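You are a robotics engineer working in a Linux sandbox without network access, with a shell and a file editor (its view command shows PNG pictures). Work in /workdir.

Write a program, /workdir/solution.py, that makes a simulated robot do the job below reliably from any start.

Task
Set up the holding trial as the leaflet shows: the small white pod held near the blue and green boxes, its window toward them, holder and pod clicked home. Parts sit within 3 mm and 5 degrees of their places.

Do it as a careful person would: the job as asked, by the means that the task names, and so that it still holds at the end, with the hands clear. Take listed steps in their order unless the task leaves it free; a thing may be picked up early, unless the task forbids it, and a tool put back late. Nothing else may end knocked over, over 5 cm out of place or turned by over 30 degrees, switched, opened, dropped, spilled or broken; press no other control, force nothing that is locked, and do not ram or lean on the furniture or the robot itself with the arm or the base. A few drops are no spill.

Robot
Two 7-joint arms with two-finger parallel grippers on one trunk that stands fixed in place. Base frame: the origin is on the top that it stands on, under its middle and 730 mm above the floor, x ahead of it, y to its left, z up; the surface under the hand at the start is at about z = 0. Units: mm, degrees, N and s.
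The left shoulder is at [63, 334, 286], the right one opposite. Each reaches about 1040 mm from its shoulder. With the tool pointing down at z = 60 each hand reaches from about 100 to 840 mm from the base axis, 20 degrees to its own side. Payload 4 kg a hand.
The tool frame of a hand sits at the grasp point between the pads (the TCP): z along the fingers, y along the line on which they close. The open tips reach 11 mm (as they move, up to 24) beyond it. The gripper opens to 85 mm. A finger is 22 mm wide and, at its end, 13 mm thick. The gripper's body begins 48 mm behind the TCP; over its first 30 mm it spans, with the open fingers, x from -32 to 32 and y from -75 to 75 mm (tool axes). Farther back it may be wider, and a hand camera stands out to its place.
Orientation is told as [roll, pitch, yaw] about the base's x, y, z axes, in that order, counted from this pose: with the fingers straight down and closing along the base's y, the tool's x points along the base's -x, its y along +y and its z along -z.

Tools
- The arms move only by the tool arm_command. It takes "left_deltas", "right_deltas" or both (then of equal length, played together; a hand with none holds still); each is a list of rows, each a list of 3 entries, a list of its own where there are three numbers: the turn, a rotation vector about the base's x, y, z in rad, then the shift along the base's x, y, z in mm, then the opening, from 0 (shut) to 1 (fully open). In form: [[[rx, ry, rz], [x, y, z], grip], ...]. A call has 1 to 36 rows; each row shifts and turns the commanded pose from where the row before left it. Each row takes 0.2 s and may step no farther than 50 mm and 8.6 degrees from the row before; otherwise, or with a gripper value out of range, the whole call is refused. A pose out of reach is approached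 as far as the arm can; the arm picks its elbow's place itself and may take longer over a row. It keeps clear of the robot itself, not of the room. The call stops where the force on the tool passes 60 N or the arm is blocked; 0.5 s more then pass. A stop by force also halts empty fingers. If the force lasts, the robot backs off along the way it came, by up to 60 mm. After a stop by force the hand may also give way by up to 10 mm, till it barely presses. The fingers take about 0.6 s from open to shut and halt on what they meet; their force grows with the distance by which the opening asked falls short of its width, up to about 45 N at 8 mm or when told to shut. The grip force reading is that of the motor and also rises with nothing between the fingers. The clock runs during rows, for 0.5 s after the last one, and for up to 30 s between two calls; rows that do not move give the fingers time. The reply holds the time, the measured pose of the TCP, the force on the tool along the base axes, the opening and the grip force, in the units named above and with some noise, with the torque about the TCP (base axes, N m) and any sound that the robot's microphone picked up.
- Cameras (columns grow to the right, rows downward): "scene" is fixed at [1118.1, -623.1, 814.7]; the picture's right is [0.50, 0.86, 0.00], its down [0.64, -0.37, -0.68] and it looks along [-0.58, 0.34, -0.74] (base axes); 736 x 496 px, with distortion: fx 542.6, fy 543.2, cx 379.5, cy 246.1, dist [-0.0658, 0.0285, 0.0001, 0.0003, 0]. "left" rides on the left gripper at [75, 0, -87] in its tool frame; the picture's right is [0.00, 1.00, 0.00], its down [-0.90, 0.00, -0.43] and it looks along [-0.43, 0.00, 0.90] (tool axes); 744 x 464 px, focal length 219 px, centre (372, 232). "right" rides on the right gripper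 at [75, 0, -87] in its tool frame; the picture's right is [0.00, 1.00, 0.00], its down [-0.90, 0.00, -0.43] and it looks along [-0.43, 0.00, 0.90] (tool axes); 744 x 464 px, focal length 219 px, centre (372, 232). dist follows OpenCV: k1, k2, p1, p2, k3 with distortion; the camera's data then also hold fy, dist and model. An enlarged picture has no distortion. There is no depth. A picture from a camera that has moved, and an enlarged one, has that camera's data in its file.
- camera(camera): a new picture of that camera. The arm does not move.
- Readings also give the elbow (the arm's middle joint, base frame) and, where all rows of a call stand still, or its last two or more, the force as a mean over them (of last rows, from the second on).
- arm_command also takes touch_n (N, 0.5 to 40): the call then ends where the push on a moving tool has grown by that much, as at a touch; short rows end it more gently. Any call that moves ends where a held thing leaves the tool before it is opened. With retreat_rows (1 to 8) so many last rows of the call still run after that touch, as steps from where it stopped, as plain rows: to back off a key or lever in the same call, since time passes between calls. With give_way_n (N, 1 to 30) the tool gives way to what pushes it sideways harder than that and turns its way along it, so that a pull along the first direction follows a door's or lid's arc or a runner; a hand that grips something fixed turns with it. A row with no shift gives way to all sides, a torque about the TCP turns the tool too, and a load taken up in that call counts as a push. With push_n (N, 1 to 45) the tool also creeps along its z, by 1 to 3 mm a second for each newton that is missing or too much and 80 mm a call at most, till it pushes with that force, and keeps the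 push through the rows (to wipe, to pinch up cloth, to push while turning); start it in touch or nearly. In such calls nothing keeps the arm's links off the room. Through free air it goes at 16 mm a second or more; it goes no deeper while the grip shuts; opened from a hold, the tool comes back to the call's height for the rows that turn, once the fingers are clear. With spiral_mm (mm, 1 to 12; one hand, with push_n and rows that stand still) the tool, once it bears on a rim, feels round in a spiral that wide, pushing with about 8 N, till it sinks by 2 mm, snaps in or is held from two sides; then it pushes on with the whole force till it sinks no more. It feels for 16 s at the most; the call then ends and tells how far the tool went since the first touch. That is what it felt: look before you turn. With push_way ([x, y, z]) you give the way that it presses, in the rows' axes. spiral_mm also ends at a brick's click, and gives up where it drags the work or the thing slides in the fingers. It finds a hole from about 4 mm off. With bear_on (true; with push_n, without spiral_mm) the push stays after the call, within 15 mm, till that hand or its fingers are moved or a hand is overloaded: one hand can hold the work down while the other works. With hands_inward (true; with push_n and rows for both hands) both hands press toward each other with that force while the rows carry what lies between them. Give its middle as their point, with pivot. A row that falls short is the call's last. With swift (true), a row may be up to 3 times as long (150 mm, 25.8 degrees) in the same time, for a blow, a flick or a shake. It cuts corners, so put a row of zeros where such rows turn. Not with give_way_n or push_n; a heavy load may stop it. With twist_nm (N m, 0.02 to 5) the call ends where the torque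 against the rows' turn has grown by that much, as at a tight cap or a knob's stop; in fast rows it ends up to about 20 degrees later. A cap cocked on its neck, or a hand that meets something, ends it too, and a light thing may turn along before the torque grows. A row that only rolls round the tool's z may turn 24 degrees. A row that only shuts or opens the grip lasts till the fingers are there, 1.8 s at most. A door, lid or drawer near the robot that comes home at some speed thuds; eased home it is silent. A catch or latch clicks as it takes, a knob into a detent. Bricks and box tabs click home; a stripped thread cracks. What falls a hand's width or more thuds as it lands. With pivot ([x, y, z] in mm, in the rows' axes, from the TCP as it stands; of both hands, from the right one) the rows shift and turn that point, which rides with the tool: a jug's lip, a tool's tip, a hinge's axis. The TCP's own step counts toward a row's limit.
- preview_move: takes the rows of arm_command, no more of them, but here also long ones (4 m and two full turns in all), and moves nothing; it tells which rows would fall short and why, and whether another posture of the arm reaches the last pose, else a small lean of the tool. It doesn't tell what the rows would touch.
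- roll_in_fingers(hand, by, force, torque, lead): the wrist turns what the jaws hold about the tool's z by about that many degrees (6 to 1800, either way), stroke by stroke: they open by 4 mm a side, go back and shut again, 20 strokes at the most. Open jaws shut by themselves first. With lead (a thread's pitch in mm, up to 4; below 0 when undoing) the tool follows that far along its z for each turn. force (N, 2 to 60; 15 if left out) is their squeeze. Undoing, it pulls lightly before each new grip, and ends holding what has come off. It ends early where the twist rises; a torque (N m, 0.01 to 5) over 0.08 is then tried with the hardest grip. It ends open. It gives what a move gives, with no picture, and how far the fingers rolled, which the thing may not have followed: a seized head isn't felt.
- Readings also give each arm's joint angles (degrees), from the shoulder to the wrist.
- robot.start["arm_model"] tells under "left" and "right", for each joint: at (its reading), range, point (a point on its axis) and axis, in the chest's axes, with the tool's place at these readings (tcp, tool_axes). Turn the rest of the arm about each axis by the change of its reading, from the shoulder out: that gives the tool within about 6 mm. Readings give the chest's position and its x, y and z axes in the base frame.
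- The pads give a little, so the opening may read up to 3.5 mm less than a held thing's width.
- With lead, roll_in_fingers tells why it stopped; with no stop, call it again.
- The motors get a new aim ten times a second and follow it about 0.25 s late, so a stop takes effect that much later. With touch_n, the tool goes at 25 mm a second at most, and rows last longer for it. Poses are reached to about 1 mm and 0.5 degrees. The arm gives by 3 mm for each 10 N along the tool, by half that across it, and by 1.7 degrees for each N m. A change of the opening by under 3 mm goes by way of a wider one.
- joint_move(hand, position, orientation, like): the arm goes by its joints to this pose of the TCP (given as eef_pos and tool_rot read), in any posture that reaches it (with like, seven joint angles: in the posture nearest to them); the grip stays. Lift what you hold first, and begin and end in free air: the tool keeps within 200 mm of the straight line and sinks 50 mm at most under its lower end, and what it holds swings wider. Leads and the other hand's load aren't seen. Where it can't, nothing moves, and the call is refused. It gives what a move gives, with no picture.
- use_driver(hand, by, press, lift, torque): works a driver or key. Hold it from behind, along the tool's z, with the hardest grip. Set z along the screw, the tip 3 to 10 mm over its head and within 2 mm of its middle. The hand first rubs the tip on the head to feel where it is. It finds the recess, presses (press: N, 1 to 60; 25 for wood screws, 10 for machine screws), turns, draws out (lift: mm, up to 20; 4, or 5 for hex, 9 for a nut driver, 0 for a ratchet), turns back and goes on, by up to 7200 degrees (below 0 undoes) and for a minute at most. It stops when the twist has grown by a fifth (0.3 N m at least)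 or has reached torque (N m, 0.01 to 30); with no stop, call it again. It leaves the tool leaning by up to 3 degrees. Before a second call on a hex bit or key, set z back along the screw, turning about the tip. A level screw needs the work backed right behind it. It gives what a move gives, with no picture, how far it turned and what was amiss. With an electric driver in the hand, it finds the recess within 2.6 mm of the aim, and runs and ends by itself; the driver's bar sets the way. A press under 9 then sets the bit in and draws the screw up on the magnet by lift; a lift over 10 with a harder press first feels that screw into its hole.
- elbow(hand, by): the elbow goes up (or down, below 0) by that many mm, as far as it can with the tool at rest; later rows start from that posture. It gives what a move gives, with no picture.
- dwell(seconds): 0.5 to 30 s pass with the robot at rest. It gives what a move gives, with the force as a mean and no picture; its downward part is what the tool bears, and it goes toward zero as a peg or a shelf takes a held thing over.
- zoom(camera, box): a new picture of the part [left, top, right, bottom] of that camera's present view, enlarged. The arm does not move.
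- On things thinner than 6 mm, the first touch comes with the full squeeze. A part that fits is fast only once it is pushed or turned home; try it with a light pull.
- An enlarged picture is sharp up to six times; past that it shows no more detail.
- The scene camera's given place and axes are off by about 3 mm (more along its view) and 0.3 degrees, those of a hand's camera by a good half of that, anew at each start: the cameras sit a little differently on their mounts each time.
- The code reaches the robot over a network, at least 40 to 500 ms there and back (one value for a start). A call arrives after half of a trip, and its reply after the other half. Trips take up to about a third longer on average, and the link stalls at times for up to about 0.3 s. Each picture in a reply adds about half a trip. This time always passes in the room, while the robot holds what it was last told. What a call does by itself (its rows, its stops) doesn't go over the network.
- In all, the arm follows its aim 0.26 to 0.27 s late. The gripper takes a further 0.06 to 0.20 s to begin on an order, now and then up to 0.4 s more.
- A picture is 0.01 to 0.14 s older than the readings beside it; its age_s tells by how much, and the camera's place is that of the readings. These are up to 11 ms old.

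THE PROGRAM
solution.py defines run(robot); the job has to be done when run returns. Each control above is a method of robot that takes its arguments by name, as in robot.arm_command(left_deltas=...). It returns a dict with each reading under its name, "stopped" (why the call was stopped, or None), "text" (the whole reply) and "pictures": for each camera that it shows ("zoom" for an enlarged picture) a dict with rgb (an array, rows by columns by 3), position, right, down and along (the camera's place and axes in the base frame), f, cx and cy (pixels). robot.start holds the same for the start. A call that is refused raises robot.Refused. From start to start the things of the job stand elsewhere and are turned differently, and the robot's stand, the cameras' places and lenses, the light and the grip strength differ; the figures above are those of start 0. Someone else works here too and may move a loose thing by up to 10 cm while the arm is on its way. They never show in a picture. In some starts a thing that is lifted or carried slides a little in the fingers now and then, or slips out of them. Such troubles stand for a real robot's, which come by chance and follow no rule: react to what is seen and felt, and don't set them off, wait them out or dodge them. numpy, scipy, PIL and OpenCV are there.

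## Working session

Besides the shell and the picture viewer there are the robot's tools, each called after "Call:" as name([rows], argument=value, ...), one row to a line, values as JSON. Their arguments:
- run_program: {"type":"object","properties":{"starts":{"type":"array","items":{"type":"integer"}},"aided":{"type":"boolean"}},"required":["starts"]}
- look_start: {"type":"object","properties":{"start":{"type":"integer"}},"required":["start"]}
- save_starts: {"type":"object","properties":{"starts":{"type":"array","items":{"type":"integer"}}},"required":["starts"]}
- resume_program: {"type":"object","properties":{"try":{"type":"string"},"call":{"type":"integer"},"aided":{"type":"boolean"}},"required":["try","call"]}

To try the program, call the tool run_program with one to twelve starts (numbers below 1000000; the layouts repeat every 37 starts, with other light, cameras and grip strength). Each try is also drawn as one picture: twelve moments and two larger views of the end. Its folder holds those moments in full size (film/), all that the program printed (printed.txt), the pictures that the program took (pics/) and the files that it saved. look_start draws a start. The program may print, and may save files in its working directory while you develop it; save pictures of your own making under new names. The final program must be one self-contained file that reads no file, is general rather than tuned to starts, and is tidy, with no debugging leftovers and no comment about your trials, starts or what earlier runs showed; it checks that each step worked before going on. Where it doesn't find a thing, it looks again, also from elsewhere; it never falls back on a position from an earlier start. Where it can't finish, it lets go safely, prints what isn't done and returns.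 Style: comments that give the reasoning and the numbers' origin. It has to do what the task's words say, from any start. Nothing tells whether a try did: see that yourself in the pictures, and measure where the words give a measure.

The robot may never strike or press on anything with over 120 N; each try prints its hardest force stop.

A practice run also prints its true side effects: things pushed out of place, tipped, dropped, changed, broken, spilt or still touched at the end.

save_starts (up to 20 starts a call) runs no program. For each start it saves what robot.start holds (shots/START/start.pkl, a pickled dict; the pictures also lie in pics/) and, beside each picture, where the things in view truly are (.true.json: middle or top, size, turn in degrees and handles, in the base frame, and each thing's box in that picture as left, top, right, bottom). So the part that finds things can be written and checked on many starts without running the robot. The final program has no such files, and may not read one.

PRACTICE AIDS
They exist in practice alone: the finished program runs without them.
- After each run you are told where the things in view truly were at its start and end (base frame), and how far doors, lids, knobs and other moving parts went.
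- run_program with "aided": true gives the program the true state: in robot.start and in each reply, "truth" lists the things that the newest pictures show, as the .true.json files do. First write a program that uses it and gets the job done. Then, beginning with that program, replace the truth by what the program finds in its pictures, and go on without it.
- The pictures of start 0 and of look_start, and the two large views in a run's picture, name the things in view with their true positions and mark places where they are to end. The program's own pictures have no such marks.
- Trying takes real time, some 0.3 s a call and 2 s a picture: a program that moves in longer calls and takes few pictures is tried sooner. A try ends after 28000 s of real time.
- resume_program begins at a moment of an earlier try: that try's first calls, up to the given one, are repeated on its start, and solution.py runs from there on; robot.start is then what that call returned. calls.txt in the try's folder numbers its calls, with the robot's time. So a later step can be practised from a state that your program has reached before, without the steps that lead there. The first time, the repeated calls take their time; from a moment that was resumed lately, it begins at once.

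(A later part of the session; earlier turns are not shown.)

Call:
run_program(starts=[4], aided=true)

```text
start 4: the program ran to its end; ended at 2 s after 5 calls; force stops 0; side effects: none; picture: runs/003_start4/film.png
truly, at the start (base frame, mm): green trial box middle [795.0, -460.0, 21.0], turned 137.0 degrees; blue trial box middle [563.0, -480.0, 31.0], turned 37.0 degrees; pod holder middle [324.0, -211.0, 61.0], turned -151.0 degrees; small white pod middle [638.0, -239.0, 30.0], turned 173.0 degrees; leaflet middle [313.0, -556.0, 133.0], turned 136.0 degrees; trial plate middle [590.0, -357.0, 17.0], turned 135.0 degrees; parts mat middle [362.0, -212.0, 2.0], turned 143.0 degrees
truly, at the end (base frame, mm): green trial box middle [795.0, -460.0, 21.0], turned 137.0 degrees; blue trial box middle [563.0, -480.0, 31.0], turned 37.0 degrees; pod holder middle [324.0, -211.0, 61.0], turned -151.0 degrees; small white pod middle [638.0, -239.0, 30.0], turned 173.0 degrees; leaflet middle [313.0, -556.0, 133.0], turned 136.0 degrees; trial plate middle [590.0, -357.0, 17.0], turned 135.0 degrees; parts mat middle [362.0, -212.0, 2.0], turned 143.0 degrees
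{'name': 'green trial box', 'centre': [795.0, -460.0, 21.0], 'size': [84.0, 56.0, 42.0], 'yaw': 137.0, 'tilt': 0, 'foot_top_z': [0.0, 42.0]}
{'name': 'blue trial box', 'centre': [563.0, -480.0, 31.0], 'size': [50.0, 44.0, 62.0], 'yaw': 37.0, 'tilt': 0, 'foot_top_z': [0.0, 62.0]}
{'name': 'pod holder', 'centre': [324.0, -211.0, 61.0], 'size': [36.0, 45.0, 113.0], 'yaw': -151.0, 'tilt': 0, 'foot_top_z': [4.0, 117.0]}
{'name': 'small white pod', 'centre': [638.0, -239.0, 30.0], 'size': [28.0, 38.0, 60.0], 'yaw': 173.0, 'tilt': 0, 'foot_top_z': [0.0, 60.0]}
{'name': 'leaflet', 'centre': [313.0, -556.0, 133.0], 'size': [420.0, 193.0, 265.0], 'yaw': 136.0, 'tilt': 0, 'foot_top_z': [0.0, 265.0]}
{'name': 'trial plate', 'centre': [590.0, -357.0, 17.0], 'size': [230.0, 120.0, 34.0], 'yaw': 135.0, 'tilt': 0, 'foot_top_z': [0.0, 34.0]}
{'name': 'parts mat', 'centre': [362.0, -212.0, 2.0], 'size': [110.0, 220.0, 4.0], 'yaw': 143.0, 'tilt': 0, 'foot_top_z': [0.0, 4.0]}
leaf {'position': array([1347.5, -300. ,  583.5]), 'right': array([0.0381, 0.9993, 0.    ]), 'down': array([ 0.5084, -0.0194, -0.8609]), 'along': array([-0.8603,  0.0328, -0.5087]), 'f': 1091.8, 'cx': 652.6, 'cy': 332.1, 'age_s': 0.096, 'rgb': (499, 736, 3)}
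leaf1 {'position': array([1347.5, -300. ,  583.5]), 'right': array([0.0381, 0.9993, 0.    ]), 'down': array([ 0.5084, -0.0194, -0.8609]), 'along': array([-0.8603,  0.0328, -0.5087]), 'f': 1916.8, 'cx': 1019.8, 'cy': 237.3, 'age_s': 0.112, 'rgb': (499, 736, 3)}
leaf2 {'position': array([1347.5, -300. ,  583.5]), 'right': array([0.0381, 0.9993, 0.    ]), 'down': array([ 0.5084, -0.0194, -0.8609]), 'along': array([-0.8603,  0.0328, -0.5087]), 'f': 1931.0, 'cx': 709.8, 'cy': 331.1, 'age_s': 0.114, 'rgb': (499, 736, 3)}
parts {'position': array([1347.5, -300. ,  583.5]), 'right': array([0.0381, 0.9993, 0.    ]), 'down': array([ 0.5084, -0.0194, -0.8609]), 'along': array([-0.8603,  0.0328, -0.5087]), 'f': 2586.9, 'cx': 240.7, 'cy': 316.5, 'age_s': 0.113, 'rgb': (499, 736, 3)}
plate {'position': array([1347.5, -300. ,  583.5]), 'right': array([0.0381, 0.9993, 0.    ]), 'down': array([ 0.5084, -0.0194, -0.8609]), 'along': array([-0.8603,  0.0328, -0.5087]), 'f': 1937.0, 'cx': 335.1, 'cy': 81.1, 'age_s': 0.089, 'rgb': (499, 736, 3)}
['Refused', 'start']
```

```bash
cd /workdir; ls -R runs/003_start4; cat runs/003_start4/calls.txt
```

```text
runs/003_start4:
calls.txt
film
film.png
leaf.png
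leaf1.png
leaf2.png
parts.png
pics
plate.png
printed.txt
solution.py

runs/003_start4/film:
00_0s.png
01_0s.png
02_0s.png
03_0s.png
04_0s.png
05_0s.png
06_2s.png
07_2s.png
08_2s.png
09_2s.png
10_2s.png
11_2s.png

runs/003_start4/pics:
000_left.json
000_left.png
000_right.json
000_right.png
000_scene.json
000_scene.png
001_zoom.json
001_zoom.png
002_zoom.json
002_zoom.png
003_zoom.json
003_zoom.png
004_zoom.json
004_zoom.png
005_zoom.json
005_zoom.png
1 0.1 s zoom
2 0.6 s zoom
3 1.1 s zoom
4 1.6 s zoom
5 2.2 s zoom
```

View /workdir/runs/003_start4/film.png

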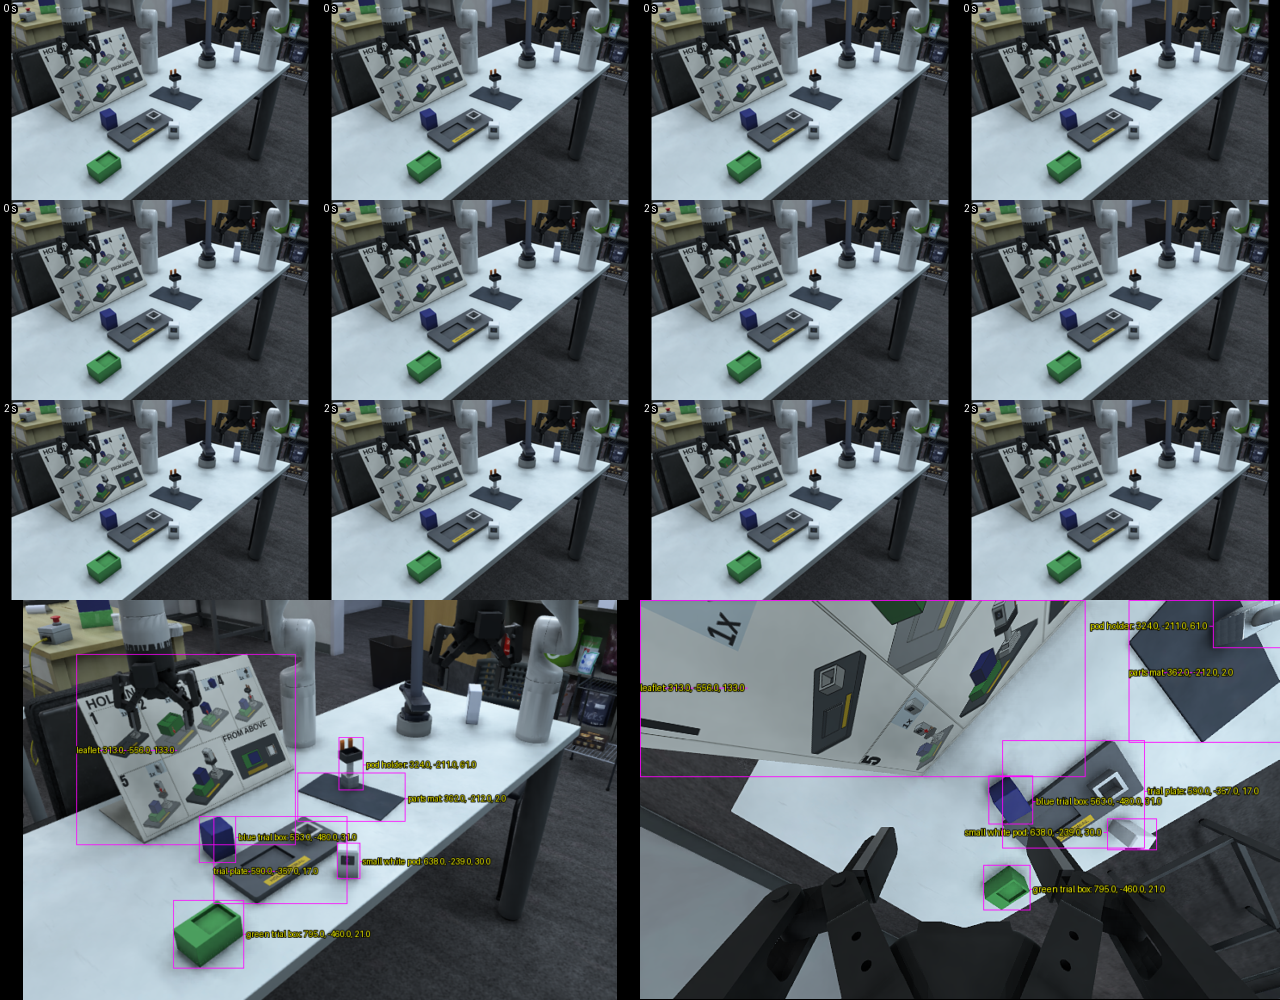

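```bash
cd /workdir; cat > mont.py <<'E'
import sys
from PIL import Image
out=sys.argv[1]; cols=int(sys.argv[2]); fs=sys.argv[3:]
ims=[Image.open(f).convert('RGB') for f in fs]
w=max(i.width for i in ims); h=max(i.height for i in ims)
M=Image.new('RGB',(w*cols,h*((len(ims)+cols-1)//cols)))
for k,i in enumerate(ims): M.paste(i,((k%cols)*w,(k//cols)*h))
M.save(out)
E
R=runs/003_start4; python3 mont.py v.png 2 $R/leaf1.png $R/leaf2.png $R/parts.png $R/plate.png
```

```text
(no output)
```

View /workdir/v.png

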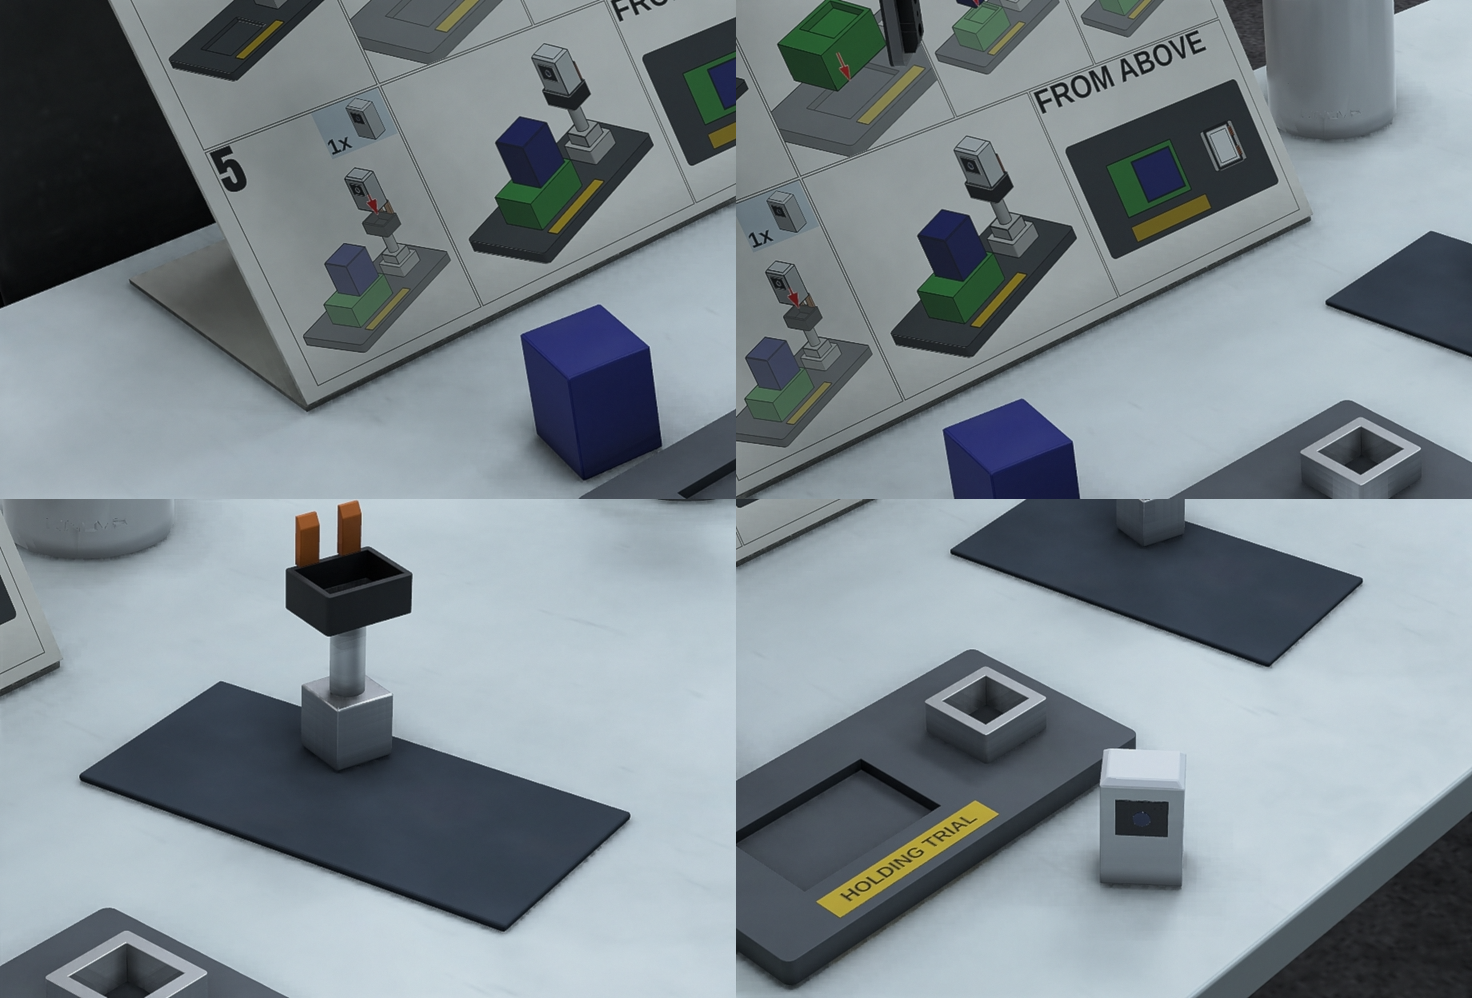

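Call:
look_start(start=4)

```text
t: 0.0
left_eef_pos: [542.6, -28.7, 319.7]
left_tool_rot: [0.0, 0.0, 0.0]
left_wrist_force: [0.3, -0.2, 0.0]
left_torque: [0.03, -0.02, 0.01]
left_width: 85.0
left_grasp_force: 0.1
left_joint angles: [34.5, 43.7, -5.9, 39.4, 4.1, 97.0, 141.7]
left_elbow: [301.6, 171.3, 590.7]
right_eef_pos: [498.1, -564.0, 240.6]
right_tool_rot: [0.0, 0.0, 0.0]
right_wrist_force: [-0.3, 0.3, -0.4]
right_torque: [0.02, 0.01, 0.0]
right_width: 85.2
right_grasp_force: 0.1
right_joint angles: [-9.2, 30.1, 31.0, 82.0, -15.8, 72.2, -138.4]
right_elbow: [269.2, -371.4, 647.3]
chest position: [-0.0, -0.2, 285.8]
chest axes: [[1.0, -0.0002, 0.0], [0.0002, 1.0, 0.0], [0.0, 0.0, 1.0]]
pictures: runs/004_start4/pics/000_scene.png, runs/004_start4/pics/000_right.png, runs/004_start4/pics/000_left.png
```

View /workdir/runs/004_start4/pics/000_scene.png

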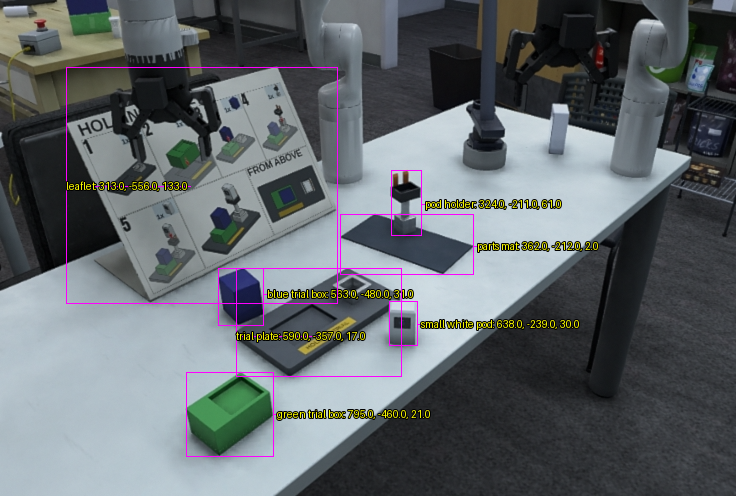

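```bash
cd /workdir; cat > solution.py <<'E'
import numpy as np, pickle
from PIL import Image
from scipy.spatial.transform import Rotation as Rot
R0=np.diag([-1.,1,-1])
def run(robot):
    st=robot.start
    T={t['name']:t for t in st['truth']}
    def z(cam,box,name):
        r=robot.zoom(camera=cam,box=box)
        p=r['pictures']['zoom']
        Image.fromarray(p['rgb']).save(name+'.png')
    r=robot.arm_command(right_deltas=[[[0,0,0],[20,25,30],1]]*5)
    print(r['text']); print(r.keys(), r['pictures'].keys())
    z('scene',[80,50,360,330],'leaf')
    z('scene',[90,60,250,170],'leaf1')
    z('scene',[200,50,330,150],'leaf2')
    z('scene',[90,170,250,280],'leaf3')
    z('scene',[230,130,360,230],'leaf4')
    r=robot.preview_move(right_deltas=[[[0,0,0],[200,25,-200],1]])
    print(r)
    r=robot.camera(camera='right')
    print(r['text']); print(r.keys(), r['pictures'].keys())
    r=robot.dwell(seconds=0.5)
    print(r['text']); print(r.keys(), r['pictures'].keys())
E
```

```text
(no output)
```

Call:
run_program(starts=[4], aided=true)

```text
start 4: the program ran to its end; ended at 6 s after 9 calls; force stops 0; side effects: none; picture: runs/005_start4/film.png
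truly, at the start (base frame, mm): green trial box middle [795.0, -460.0, 21.0], turned 137.0 degrees; blue trial box middle [563.0, -480.0, 31.0], turned 37.0 degrees; pod holder middle [324.0, -211.0, 61.0], turned -151.0 degrees; small white pod middle [638.0, -239.0, 30.0], turned 173.0 degrees; leaflet middle [313.0, -556.0, 133.0], turned 136.0 degrees; trial plate middle [590.0, -357.0, 17.0], turned 135.0 degrees; parts mat middle [362.0, -212.0, 2.0], turned 143.0 degrees
truly, at the end (base frame, mm): green trial box middle [795.0, -460.0, 21.0], turned 137.0 degrees; blue trial box middle [563.0, -480.0, 31.0], turned 37.0 degrees; pod holder middle [324.0, -211.0, 61.0], turned -151.0 degrees; small white pod middle [638.0, -239.0, 30.0], turned 173.0 degrees; trial plate middle [590.0, -357.0, 17.0], turned 135.0 degrees; parts mat middle [362.0, -212.0, 2.0], turned 143.0 degrees; leaflet middle [313.0, -556.0, 133.0], turned 136.0 degrees
hand would fall short': 'row 1 (row 1: joint 4 at its end (1 is at the shoulder); short by 86.0 mm and 0.0 degrees; no clear posture reaches the last pose from here; it does with the tool turned by [21.0, -21.0, 0.0] degrees about the base axes)', 'truth': [{'name': 'green trial box', 'centre': [795.0, -460.0, 21.0], 'size': [84.0, 56.0, 42.0], 'yaw': 137.0, 'tilt': 0, 'foot_top_z': [0.0, 42.0]}, {'name': 'blue trial box', 'centre': [563.0, -480.0, 31.0], 'size': [50.0, 44.0, 62.0], 'yaw': 37.0, 'tilt': 0, 'foot_top_z': [0.0, 62.0]}, {'name': 'pod holder', 'centre': [324.0, -211.0, 61.0], 'size': [36.0, 45.0, 113.0], 'yaw': -151.0, 'tilt': 0, 'foot_top_z': [4.0, 117.0]}, {'name': 'small white pod', 'centre': [638.0, -239.0, 30.0], 'size': [28.0, 38.0, 60.0], 'yaw': 173.0, 'tilt': 0, 'foot_top_z': [0.0, 60.0]}, {'name':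 'trial plate', 'centre': [590.0, -357.0, 17.0], 'size': [230.0, 120.0, 34.0], 'yaw': 135.0, 'tilt': 0, 'foot_top_z': [0.0, 34.0]}, {'name': 'parts mat', 'centre': [362.0, -212.0, 2.0], 'size': [110.0, 220.0, 4.0], 'yaw': 143.0, 'tilt': 0, 'foot_top_z': [0.0, 4.0]}, {'name': 'leaflet', 'centre': [313.0, -556.0, 133.0], 'size': [420.0, 193.0, 265.0], 'yaw': 136.0, 'tilt': 0, 'foot_top_z': [0.0, 265.0]}], 'pictures': {}}
taken
dict_keys(['stopped', 'text', 'taken', 'truth', 'pictures']) dict_keys(['right'])
t: 6.2
left_eef_pos: [542.6, -28.7, 319.7]
left_tool_rot: [0.0, 0.0, 0.0]
left_wrist_force: [0.1, -0.6, 0.2]
left_mean force: [-0.12, -0.12, 0.32]
left_torque: [0.01, 0.01, 0.03]
left_width: 85.0
left_grasp_force: 0.1
left_joint angles: [34.5, 43.7, -5.9, 39.4, 4.1, 97.0, 141.7]
left_elbow: [302.8, 171.3, 592.1]
right_eef_pos: [597.9, -439.3, 391.7]
right_tool_rot: [0.0, 0.0, 0.0]
right_wrist_force: [-0.6, 0.1, 0.2]
right_mean force: [0.35, 0.18, 0.24]
right_torque: [0.02, -0.02, 0.02]
right_width: 85.2
right_grasp_force: 0.1
right_joint angles: [-0.1, 36.1, 30.5, 42.5, -18.0, 104.6, -159.2]
right_elbow: [311.4, -335.8, 625.9]
chest position: [-0.0, -0.2, 285.8]
chest axes: [[1.0, 0.0, 0.0], [0.0, 1.0, 0.0], [0.0, 0.0, 1.0]]
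dict_keys(['stopped', 'text', 't', 'left_eef_pos', 'left_tool_rot', 'left_wrist_force', 'left_mean force', 'left_torque', 'left_width', 'left_grasp_force', 'left_joint angles', 'left_elbow', 'right_eef_pos', 'right_tool_rot', 'right_wrist_force', 'right_mean force', 'right_torque', 'right_width', 'right_grasp_force', 'right_joint angles', 'right_elbow', 'chest position', 'chest axes', 'truth', 'pictures']) dict_keys([])
```

```bash
cd /workdir; R=runs/005_start4; head -c 2500 $R/printed.txt; ls $R/pics; python3 mont.py v.png 2 $R/leaf1.png $R/leaf2.png $R/leaf3.png $R/leaf4.png
```

```text
t: 1.7
left_eef_pos: [542.6, -28.8, 319.5]
left_tool_rot: [0.0, 0.0, 0.0]
left_wrist_force: [0.6, 1.2, 0.2]
left_torque: [0.0, 0.0, -0.04]
left_width: 85.0
left_grasp_force: 0.1
left_joint angles: [34.6, 43.7, -5.9, 39.4, 4.1, 97.0, 141.7]
left_elbow: [304.9, 171.5, 587.6]
right_eef_pos: [598.1, -438.8, 391.5]
right_tool_rot: [-0.2, 0.1, 0.0]
right_wrist_force: [0.5, 0.2, -0.9]
right_torque: [-0.04, 0.03, 0.0]
right_width: 85.2
right_grasp_force: 0.1
right_joint angles: [0.0, 36.2, 30.5, 42.4, -17.9, 104.7, -159.3]
right_elbow: [313.6, -335.0, 627.6]
right joints allow a turn about the tool's z of: [20.0, -360.0]
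chest position: [-0.0, -0.2, 285.8]
chest axes: [[1.0, 0.0, 0.0], [0.0, 1.0, 0.0], [0.0, 0.0, 1.0]]
dict_keys(['stopped', 'text', 't', 'left_eef_pos', 'left_tool_rot', 'left_wrist_force', 'left_torque', 'left_width', 'left_grasp_force', 'left_joint angles', 'left_elbow', 'right_eef_pos', 'right_tool_rot', 'right_wrist_force', 'right_torque', 'right_width', 'right_grasp_force', 'right_joint angles', 'right_elbow', "right joints allow a turn about the tool's z of", 'chest position', 'chest axes', 'truth', 'pictures']) dict_keys([])
{'stopped': None, 'text': 'right hand would fall short: row 1 (row 1: joint 4 at its end (1 is at the shoulder); short by 86.0 mm and 0.0 degrees; no clear posture reaches the last pose from here; it does with the tool turned by [21.0, -21.0, 0.0] degrees about the base axes)', 'right hand would fall short': 'row 1 (row 1: joint 4 at its end (1 is at the shoulder); short by 86.0 mm and 0.0 degrees; no clear posture reaches the last pose from here; it does with the tool turned by [21.0, -21.0, 0.0] degrees about the base axes)', 'truth': [{'name': 'green trial box', 'centre': [795.0, -460.0, 21.0], 'size': [84.0, 56.0, 42.0], 'yaw': 137.0, 'tilt': 0, 'foot_top_z': [0.0, 42.0]}, {'name': 'blue trial box', 'centre': [563.0, -480.0, 31.0], 'size': [50.0, 44.0, 62.0], 'yaw': 37.0, 'tilt': 0, 'foot_top_z': [0.0, 62.0]}, {'name': 'pod holder', 'centre': [324.0, -211.0, 61.0], 'size': [36.0, 45.0, 113.0], 'yaw': -151.0, 'tilt': 0, 'foot_top_z': [4.0, 117.0]}, {'name': 'small white pod', 'centre': [638.0, -239.0, 30.0], 'size': [28.0, 38.0, 60.0], 'yaw': 173.0, 'tilt': 0, 'foot_top_z': [0.0, 60.0]}, {'name': 'trial plate', 'centre': [590.0, -357.0, 17.0], 'size': [230.0, 120.0, 34.0], 'yaw': 135.0, 'tilt': 0, 'foot_top_z': [0.0, 34.0]}, {'name': 'parts mat',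 'centre': [362.0, -212.0, 2.0], 'size': [110.0, 220.0, 4.0], 'yaw': 143.0000_left.json
000_left.png
000_right.json
000_right.png
000_scene.json
000_scene.png
002_zoom.json
002_zoom.png
003_zoom.json
003_zoom.png
004_zoom.json
004_zoom.png
005_zoom.json
005_zoom.png
006_zoom.json
006_zoom.png
008_right.json
008_right.png
```

View /workdir/v.png

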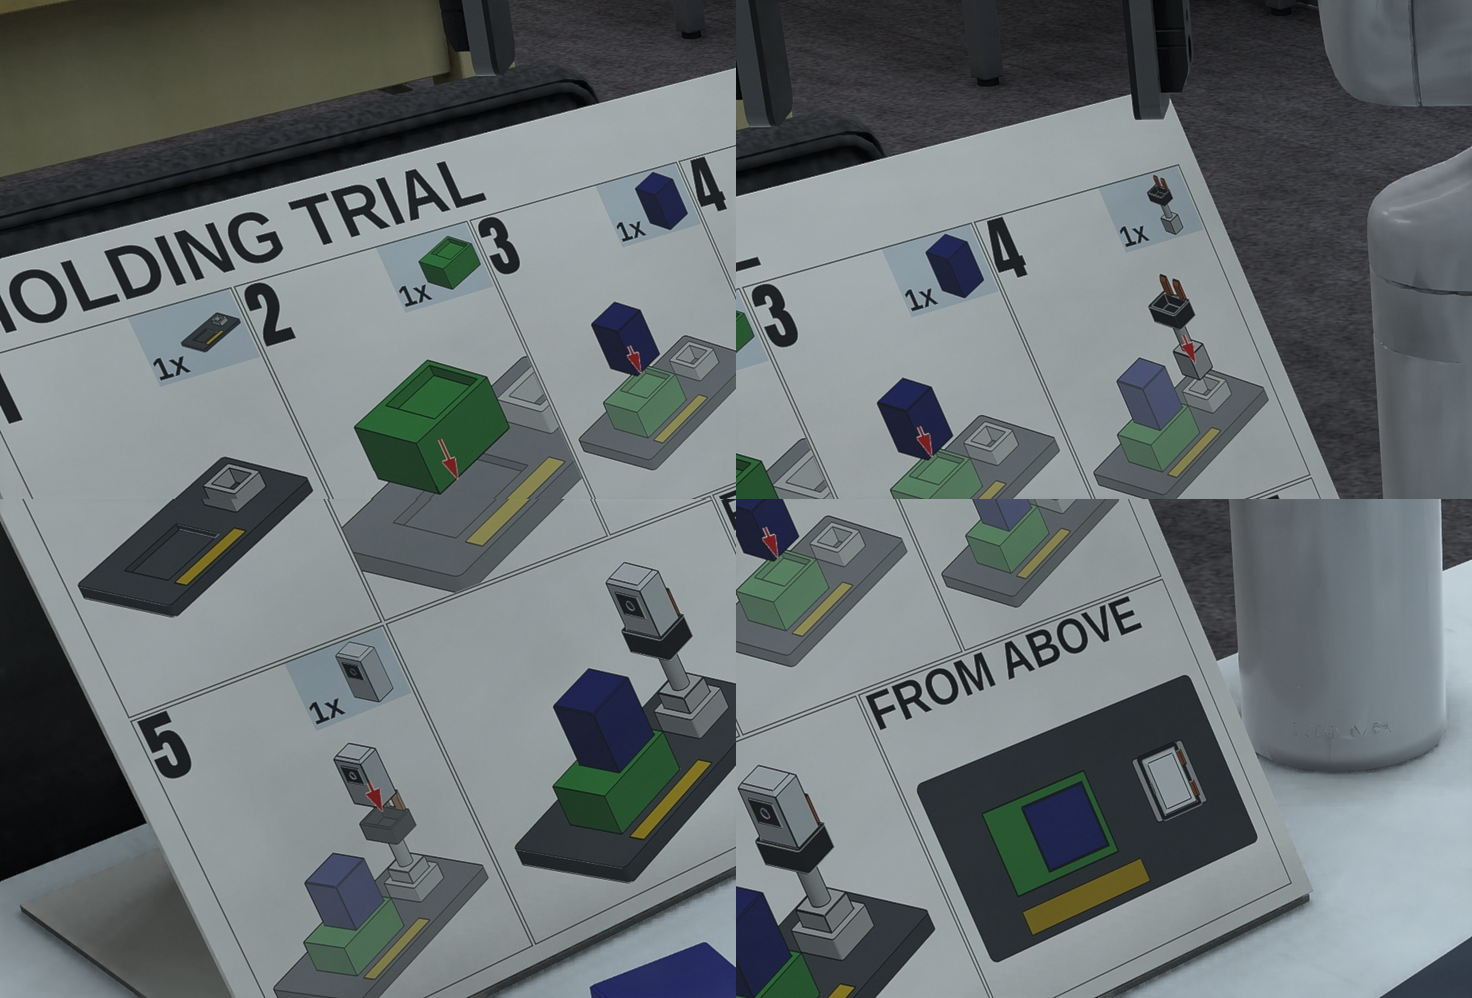

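```bash
cd /workdir; mkdir -p dev; cat > dev/xlib.py <<'E'
import numpy as np, pickle
from PIL import Image
from scipy.spatial.transform import Rotation as Rot
R0=np.diag([-1.,1,-1])
CAM_P=np.array([75,0,-87.])
CAM_R=np.array([[0,1,0],[-0.9027,0,-0.4302],[-0.4302,0,0.9027]]).T
def unit(v): v=np.asarray(v,float); return v/np.linalg.norm(v)
def R_of(rpy): return Rot.from_euler('xyz',rpy,degrees=True).as_matrix()@R0
def rpy_of(R): return Rot.from_matrix(R@R0).as_euler('xyz',degrees=True)
def rot(axis,deg): return Rot.from_rotvec(unit(axis)*np.radians(deg)).as_matrix()
Z=np.array([0,0,1.])
def proj(p,X):
    X=np.atleast_2d(X)-p['position']
    z=X@p['along']
    return np.c_[X@p['right']/z*p['f']+p['cx'], X@p['down']/z*p['f']+p['cy']]
class Dev:
    def __init__(s,robot,hand='right'):
        s.r=robot; s.h=hand; s.last=robot.start; s.grip=1; s.shots=[]
        s.T={t['name']:t for t in robot.start.get('truth',[])}
    def upd(s,r):
        if s.h+'_eef_pos' in r: s.last=r
        for t in r.get('truth',[]): s.T[t['name']]=t
        return r
    def pose(s): return np.array(s.last[s.h+'_eef_pos']),R_of(s.last[s.h+'_tool_rot'])
    def rep(s,tag,r):
        h=s.h
        extra=[l for l in r['text'].split('\n') if not l.startswith(('left_','right_','chest','t:','right joints','left joints'))]
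        print(tag,'t',r.get('t'),'p',r.get(h+'_eef_pos'),r.get(h+'_tool_rot'),'F',r.get(h+'_mean force',r.get(h+'_wrist_force')),'M',r.get(h+'_torque'),'w',r.get(h+'_width'),r.get(h+'_grasp_force'),'STOP' if r['stopped'] else '',r['stopped'] or '',extra or '')
    def jm(s,p,R,like=None):
        kw={} if like is None else {'like':[float(x) for x in like]}
        r=s.upd(s.r.joint_move(hand=s.h,position=[float(x) for x in p],orientation=[float(x) for x in rpy_of(R)],**kw))
        return r
    def lin(s,p,R=None,step=30,rest=1,grip=None,**kw):
        p0,Rc=s.pose()
        if R is None: R=Rc
        if grip is not None: s.grip=grip
        rv=Rot.from_matrix(R@Rc.T).as_rotvec(); d=np.asarray(p)-p0
        n=int(max(1,np.ceil(np.linalg.norm(d)/step),np.ceil(np.degrees(np.linalg.norm(rv))/8)))
        rows=[[list(rv/n),list(d/n),s.grip]]*n+[[[0,0,0],[0,0,0],s.grip]]*rest
        return s.cmd(rows,**kw)
    def cmd(s,rows,**kw):
        rows=[[[float(x) for x in a],[float(x) for x in b],float(g)] for a,b,g in rows]
        return s.upd(s.r.arm_command(**{s.h+'_deltas':rows},**kw))
    def setgrip(s,g):
        s.grip=g
        return s.cmd([[[0,0,0],[0,0,0],g]]*2)
    def campic(s):
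        p,R=s.pose(); Rc=R@CAM_R
        return dict(position=p+R@CAM_P,right=Rc[:,0],down=Rc[:,1],along=Rc[:,2],f=219.4,cx=372,cy=232)
    def zoom(s,X,rad,name=None,cam=None):
        c=s.campic(); uv=proj(c,X)[0]; z=(np.asarray(X)-c['position'])@c['along']
        h=max(39,rad/z*c['f']); w=h*744/464
        u=np.clip(uv[0],w,744-w); v=np.clip(uv[1],h,464-h)
        r=s.upd(s.r.zoom(camera=s.h,box=[int(u-w),int(v-h),int(u+w),int(v+h)]))
        p=r['pictures']['zoom']; p['name']=name; p['tool']=s.pose(); p['truth']=dict(s.T); s.shots.append(p)
        if name: Image.fromarray(p['rgb']).save(name+'.png')
        return p
    def save(s): pickle.dump(s.shots,open('shots.pkl','wb'))
E
cat > dev/x1.py <<'E'
def run(robot):
    d=Dev(robot)
    d.rep('up',d.lin(d.pose()[0]+[50,80,60]))
    pl=d.T['trial plate']; c=np.array(pl['centre']); ex=rot(Z,pl['yaw'])[:,0]
    targets=[('pod',d.T['small white pod']['centre'],45),('hold',np.array(d.T['pod holder']['centre']),75),('sock',c+ex*65+[0,0,8],45),('plate',c,110),('green',d.T['green trial box']['centre'],60),('blue',d.T['blue trial box']['centre'],55)]
    for name,X,rad in targets:
        X=np.array(X,float)
        for yaw in (0,90,180,-90):
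            R=rot(Z,yaw)@R0
            el={'hold':42,'pod':42}.get(name,25)
            # camera ray to the target leans el degrees from vertical
            dirv=R@np.array([-np.sin(np.radians(el)),0,np.cos(np.radians(el))])
            R=Rot.from_rotvec(R[:,1]*np.radians(-(el-25))).as_matrix()@R
            D={'plate':260,'hold':260}.get(name,220)
            p=X-dirv*D-R@CAM_P
            try:
                cur=d.pose()[0]
                d.lin([cur[0],cur[1],max(cur[2],230)])
                r=d.jm(p+[0,0,90],R)
                d.lin(p,R)
            except robot.Refused as e:
                print(name,yaw,'refused',str(e)[:150]); continue
            r=d.upd(robot.dwell(seconds=0.5))
            print(name,yaw,np.round(p,1),np.round(rpy_of(R),1),r['right_eef_pos'],r['right_tool_rot'],r['right_joint angles'])
            d.zoom(X,rad,f'{name}_{yaw}')
    d.save()
E
cat dev/xlib.py dev/x1.py > solution.py
python3 - <<'E'
import pickle,numpy as np
exec(open('/workdir/dev/xlib.py').read())
for s in range(8):
    st=pickle.load(open(f'/workdir/shots/{s}/start.pkl','rb'))
    for h in ['right']:
        p=st['pictures'][h]; R=R_of(st[h+'_tool_rot'])
        print(s,h,np.round(R.T@(p['position']-st[h+'_eef_pos']),1),np.round(R.T@p['right'],4),np.round(R.T@p['along'],4),p['f'],p['cx'],p['cy'],p['rgb'].shape,p.get('dist'), st['arm_model'][h]['point'][0])
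E
```

```text
0 right [ 76.3   0.2 -87. ] [-0.0013  1.      0.0014] [-0.4303 -0.0017  0.9027] 219.4 372.0 232.0 (464, 744, 3) None [60.0, -330.0, -128.3]
1 right [ 75.  -1. -87.] [-0.0011  1.      0.    ] [-4.287e-01 -5.000e-04  9.035e-01] 219.4 372.0 232.0 (464, 744, 3) None [60.0, -330.0, -128.3]
2 right [ 75.3   0.6 -87.1] [ 0.001   1.     -0.0011] [-0.4297  0.0013  0.9029] 219.4 372.0 232.0 (464, 744, 3) None [60.0, -330.0, -128.3]
3 right [ 76.    0.4 -86.8] [ 1.1e-03  1.0e+00 -6.0e-04] [-0.4307  0.001   0.9025] 219.4 372.0 232.0 (464, 744, 3) None [60.0, -330.0, -128.3]
4 right [ 76.    0.7 -86.9] [-1.e-03  1.e+00 -6.e-04] [-4.294e-01  1.000e-04  9.031e-01] 219.4 372.0 232.0 (464, 744, 3) None [60.0, -330.0, -128.3]
5 right [ 74.5  -0.1 -87. ] [-1.5e-03  1.0e+00 -3.0e-04] [-4.319e-01 -3.000e-04  9.019e-01] 219.4 372.0 232.0 (464, 744, 3) None [60.0, -330.0, -128.3]
6 right [ 73.8   0.5 -87. ] [-8.e-04  1.e+00 -2.e-04] [-4.309e-01 -1.000e-04  9.024e-01] 219.4 372.0 232.0 (464, 744, 3) None [60.0, -330.0, -128.3]
7 right [ 75.1  -1.1 -86.8] [5.e-04 1.e+00 7.e-04] [-4.313e-01 -5.000e-04  9.022e-01] 219.4 372.0 232.0 (464, 744, 3) None [60.0, -330.0, -128.3]
```

Call:
run_program(starts=[4], aided=true)

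```text
start 4: the program ran to its end; ended at 225 s after 106 calls; force stops 0; side effects: none; picture: runs/006_start4/film.png
truly, at the start (base frame, mm): green trial box middle [795.0, -460.0, 21.0], turned 137.0 degrees; blue trial box middle [563.0, -480.0, 31.0], turned 37.0 degrees; pod holder middle [324.0, -211.0, 61.0], turned -151.0 degrees; small white pod middle [638.0, -239.0, 30.0], turned 173.0 degrees; leaflet middle [313.0, -556.0, 133.0], turned 136.0 degrees; trial plate middle [590.0, -357.0, 17.0], turned 135.0 degrees; parts mat middle [362.0, -212.0, 2.0], turned 143.0 degrees
truly, at the end (base frame, mm): green trial box middle [795.0, -460.0, 21.0], turned 137.0 degrees; blue trial box middle [563.0, -480.0, 31.0], turned 37.0 degrees; pod holder middle [324.0, -211.0, 61.0], turned -151.0 degrees; small white pod middle [638.0, -239.0, 30.0], turned 173.0 degrees; trial plate middle [590.0, -357.0, 17.0], turned 135.0 degrees; leaflet middle [313.0, -556.0, 133.0], turned 136.0 degrees; parts mat middle [362.0, -212.0, 2.0], turned 143.0 degrees
hing moved
pod -90 [ 638.  -189.   132.2] [ -0. -17. -90.] [637.9, -189.1, 154.8] [0.0, -17.4, -90.0] [22.4, 50.7, 1.2, 58.1, 15.5, 78.2, 64.4]
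hold 0 [ 247.2 -211.   192.9] [  0. -17.   0.] [245.8, -212.7, 193.3] [-0.1, -16.9, 0.1] [-54.3, -44.2, -50.5, 141.9, -42.4, 57.9, -152.0]
hold 90 [ 324.  -287.8  192.9] [  0. -17.  90.] [324.9, -286.7, 192.9] [0.2, -17.4, 89.9] [-3.6, 5.5, 7.8, 128.0, -22.6, 52.5, -63.8]
hold 180 [ 400.8 -211.   192.9] [  0. -17. 180.] [400.6, -211.7, 193.2] [-0.3, -16.8, -179.9] [-1.2, 28.2, -23.7, 97.1, 4.9, 72.5, -23.6]
hold -90 [ 324.  -134.2  192.9] [ -0. -17. -90.] [324.2, -135.2, 193.1] [0.0, -17.1, -90.1] [22.1, 23.5, -33.7, 107.4, 24.0, 69.3, 22.9]
sock 0 [ 526.1 -311.   137.4] [0. 0. 0.] [525.7, -310.4, 137.2] [-0.1, 0.0, 0.0] [-37.3, 59.2, -79.4, 95.5, 59.7, 78.1, 128.0]
sock 90 [ 544.  -329.   137.4] [ 0.  0. 90.] [543.4, -329.3, 137.6] [-0.3, 0.2, 89.8] [-5.8, 33.9, -8.9, 93.5, 6.4, 52.8, -95.7]
sock 180 [ 562.  -311.   137.4] [  0.   0. 180.] [562.3, -311.5, 137.8] [-0.3, -0.3, 180.0] [-20.1, 41.6, -37.2, 88.1, 27.3, 59.9, -24.2]
sock -90 [ 544.  -293.1  137.4] [  0.   0. -90.] [544.1, -292.2, 137.1] [0.1, 0.3, -90.1] [-23.5, 42.7, -46.6, 92.0, 34.2, 60.3, 57.0]
plate 0 [ 555.1 -357.   165.6] [0. 0. 0.] [555.0, -356.6, 165.5] [0.1, 0.1, 0.0] [-40.6, 62.4, -84.9, 87.1, 62.0, 86.9, 135.6]
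plate 90 [ 590.  -391.9  165.6] [ 0.  0. 90.] [589.9, -391.7, 166.6] [-0.1, 0.1, 89.7] [-10.2, 37.4, -6.0, 80.2, 4.2, 62.5, -86.8]
plate 180 [ 624.9 -357.   165.6] [  0.   0. 180.] [625.1, -357.1, 166.2] [0.0, -0.1, 179.9] [-18.0, 45.1, -30.2, 71.5, 22.3, 69.2, -12.7]
plate -90 [ 590.  -322.1  165.6] [  0.   0. -90.] [590.1, -320.8, 166.1] [0.0, 0.3, -89.8] [-19.3, 42.1, -36.2, 80.1, 25.3, 65.9, 70.1]
green 0 refused it found no way there; nothing moved
green 90 refused it found no way there; nothing moved
green 180 refused it found no way there; nothing moved
green -90 refused it found no way there; nothing moved
blue 0 [ 545.  -480.   143.4] [0. 0. 0.] [545.4, -479.8, 142.6] [-0.1, 0.0, -0.1] [-53.4, 64.0, -82.2, 86.3, 63.5, 84.7, 150.1]
blue 90 [ 563.  -498.   143.4] [ 0.  0. 90.] [563.5, -497.7, 143.0] [0.1, -0.1, 89.8] [-25.9, 39.5, -12.6, 82.1, 9.2, 59.6, -78.8]
blue 180 [ 581.  -480.   143.4] [  0.   0. 180.] [581.2, -481.0, 144.2] [0.0, 0.2, 179.7] [-34.1, 44.2, -32.8, 79.2, 24.9, 63.6, -2.6]
blue -90 [ 563.  -462.   143.4] [  0.   0. -90.] [562.4, -462.1, 144.1] [0.0, -0.1, -90.0] [-36.7, 43.4, -39.0, 84.1, 29.1, 62.8, 82.0]
```

```bash
cd /workdir; R=runs/006_start4; head -5 $R/printed.txt; ls $R; python3 mont.py v.png 2 $R/hold_*.png;  python3 mont.py v2.png 2 $R/sock_0.png $R/sock_90.png $R/plate_90.png $R/pod_*.png
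```

```text
up t 1.7 p [548.4, -484.6, 301.1] [-0.1, 0.0, 0.0] F [-0.2, 0.8, -0.5] M [0.01, 0.0, -0.01] w 85.2 0.1   
pod 0 [ 588.  -239.   132.2] [  0. -17.   0.] [588.2, -239.5, 133.5] [0.1, -17.2, 0.1] [56.8, 62.3, 88.8, 104.0, -76.2, 70.8, -131.7]
pod 90 [ 638.  -289.   132.2] [  0. -17.  90.] [638.9, -289.0, 132.1] [0.1, -16.9, 90.2] [8.4, 47.9, 26.4, 72.6, -38.3, 71.1, -63.8]
pod 180 refused it found no way there; nothing moved
pod -90 [ 638.  -189.   132.2] [ -0. -17. -90.] [637.9, -189.1, 154.8] [0.0, -17.4, -90.0] [22.4, 50.7, 1.2, 58.1, 15.5, 78.2, 64.4]
blue_-90.png
blue_0.png
blue_180.png
blue_90.png
calls.txt
film
film.png
hold_-90.png
hold_0.png
hold_180.png
hold_90.png
pics
plate_-90.png
plate_0.png
plate_180.png
plate_90.png
pod_-90.png
pod_0.png
pod_90.png
printed.txt
shots.pkl
sock_-90.png
sock_0.png
sock_180.png
sock_90.png
solution.py
```

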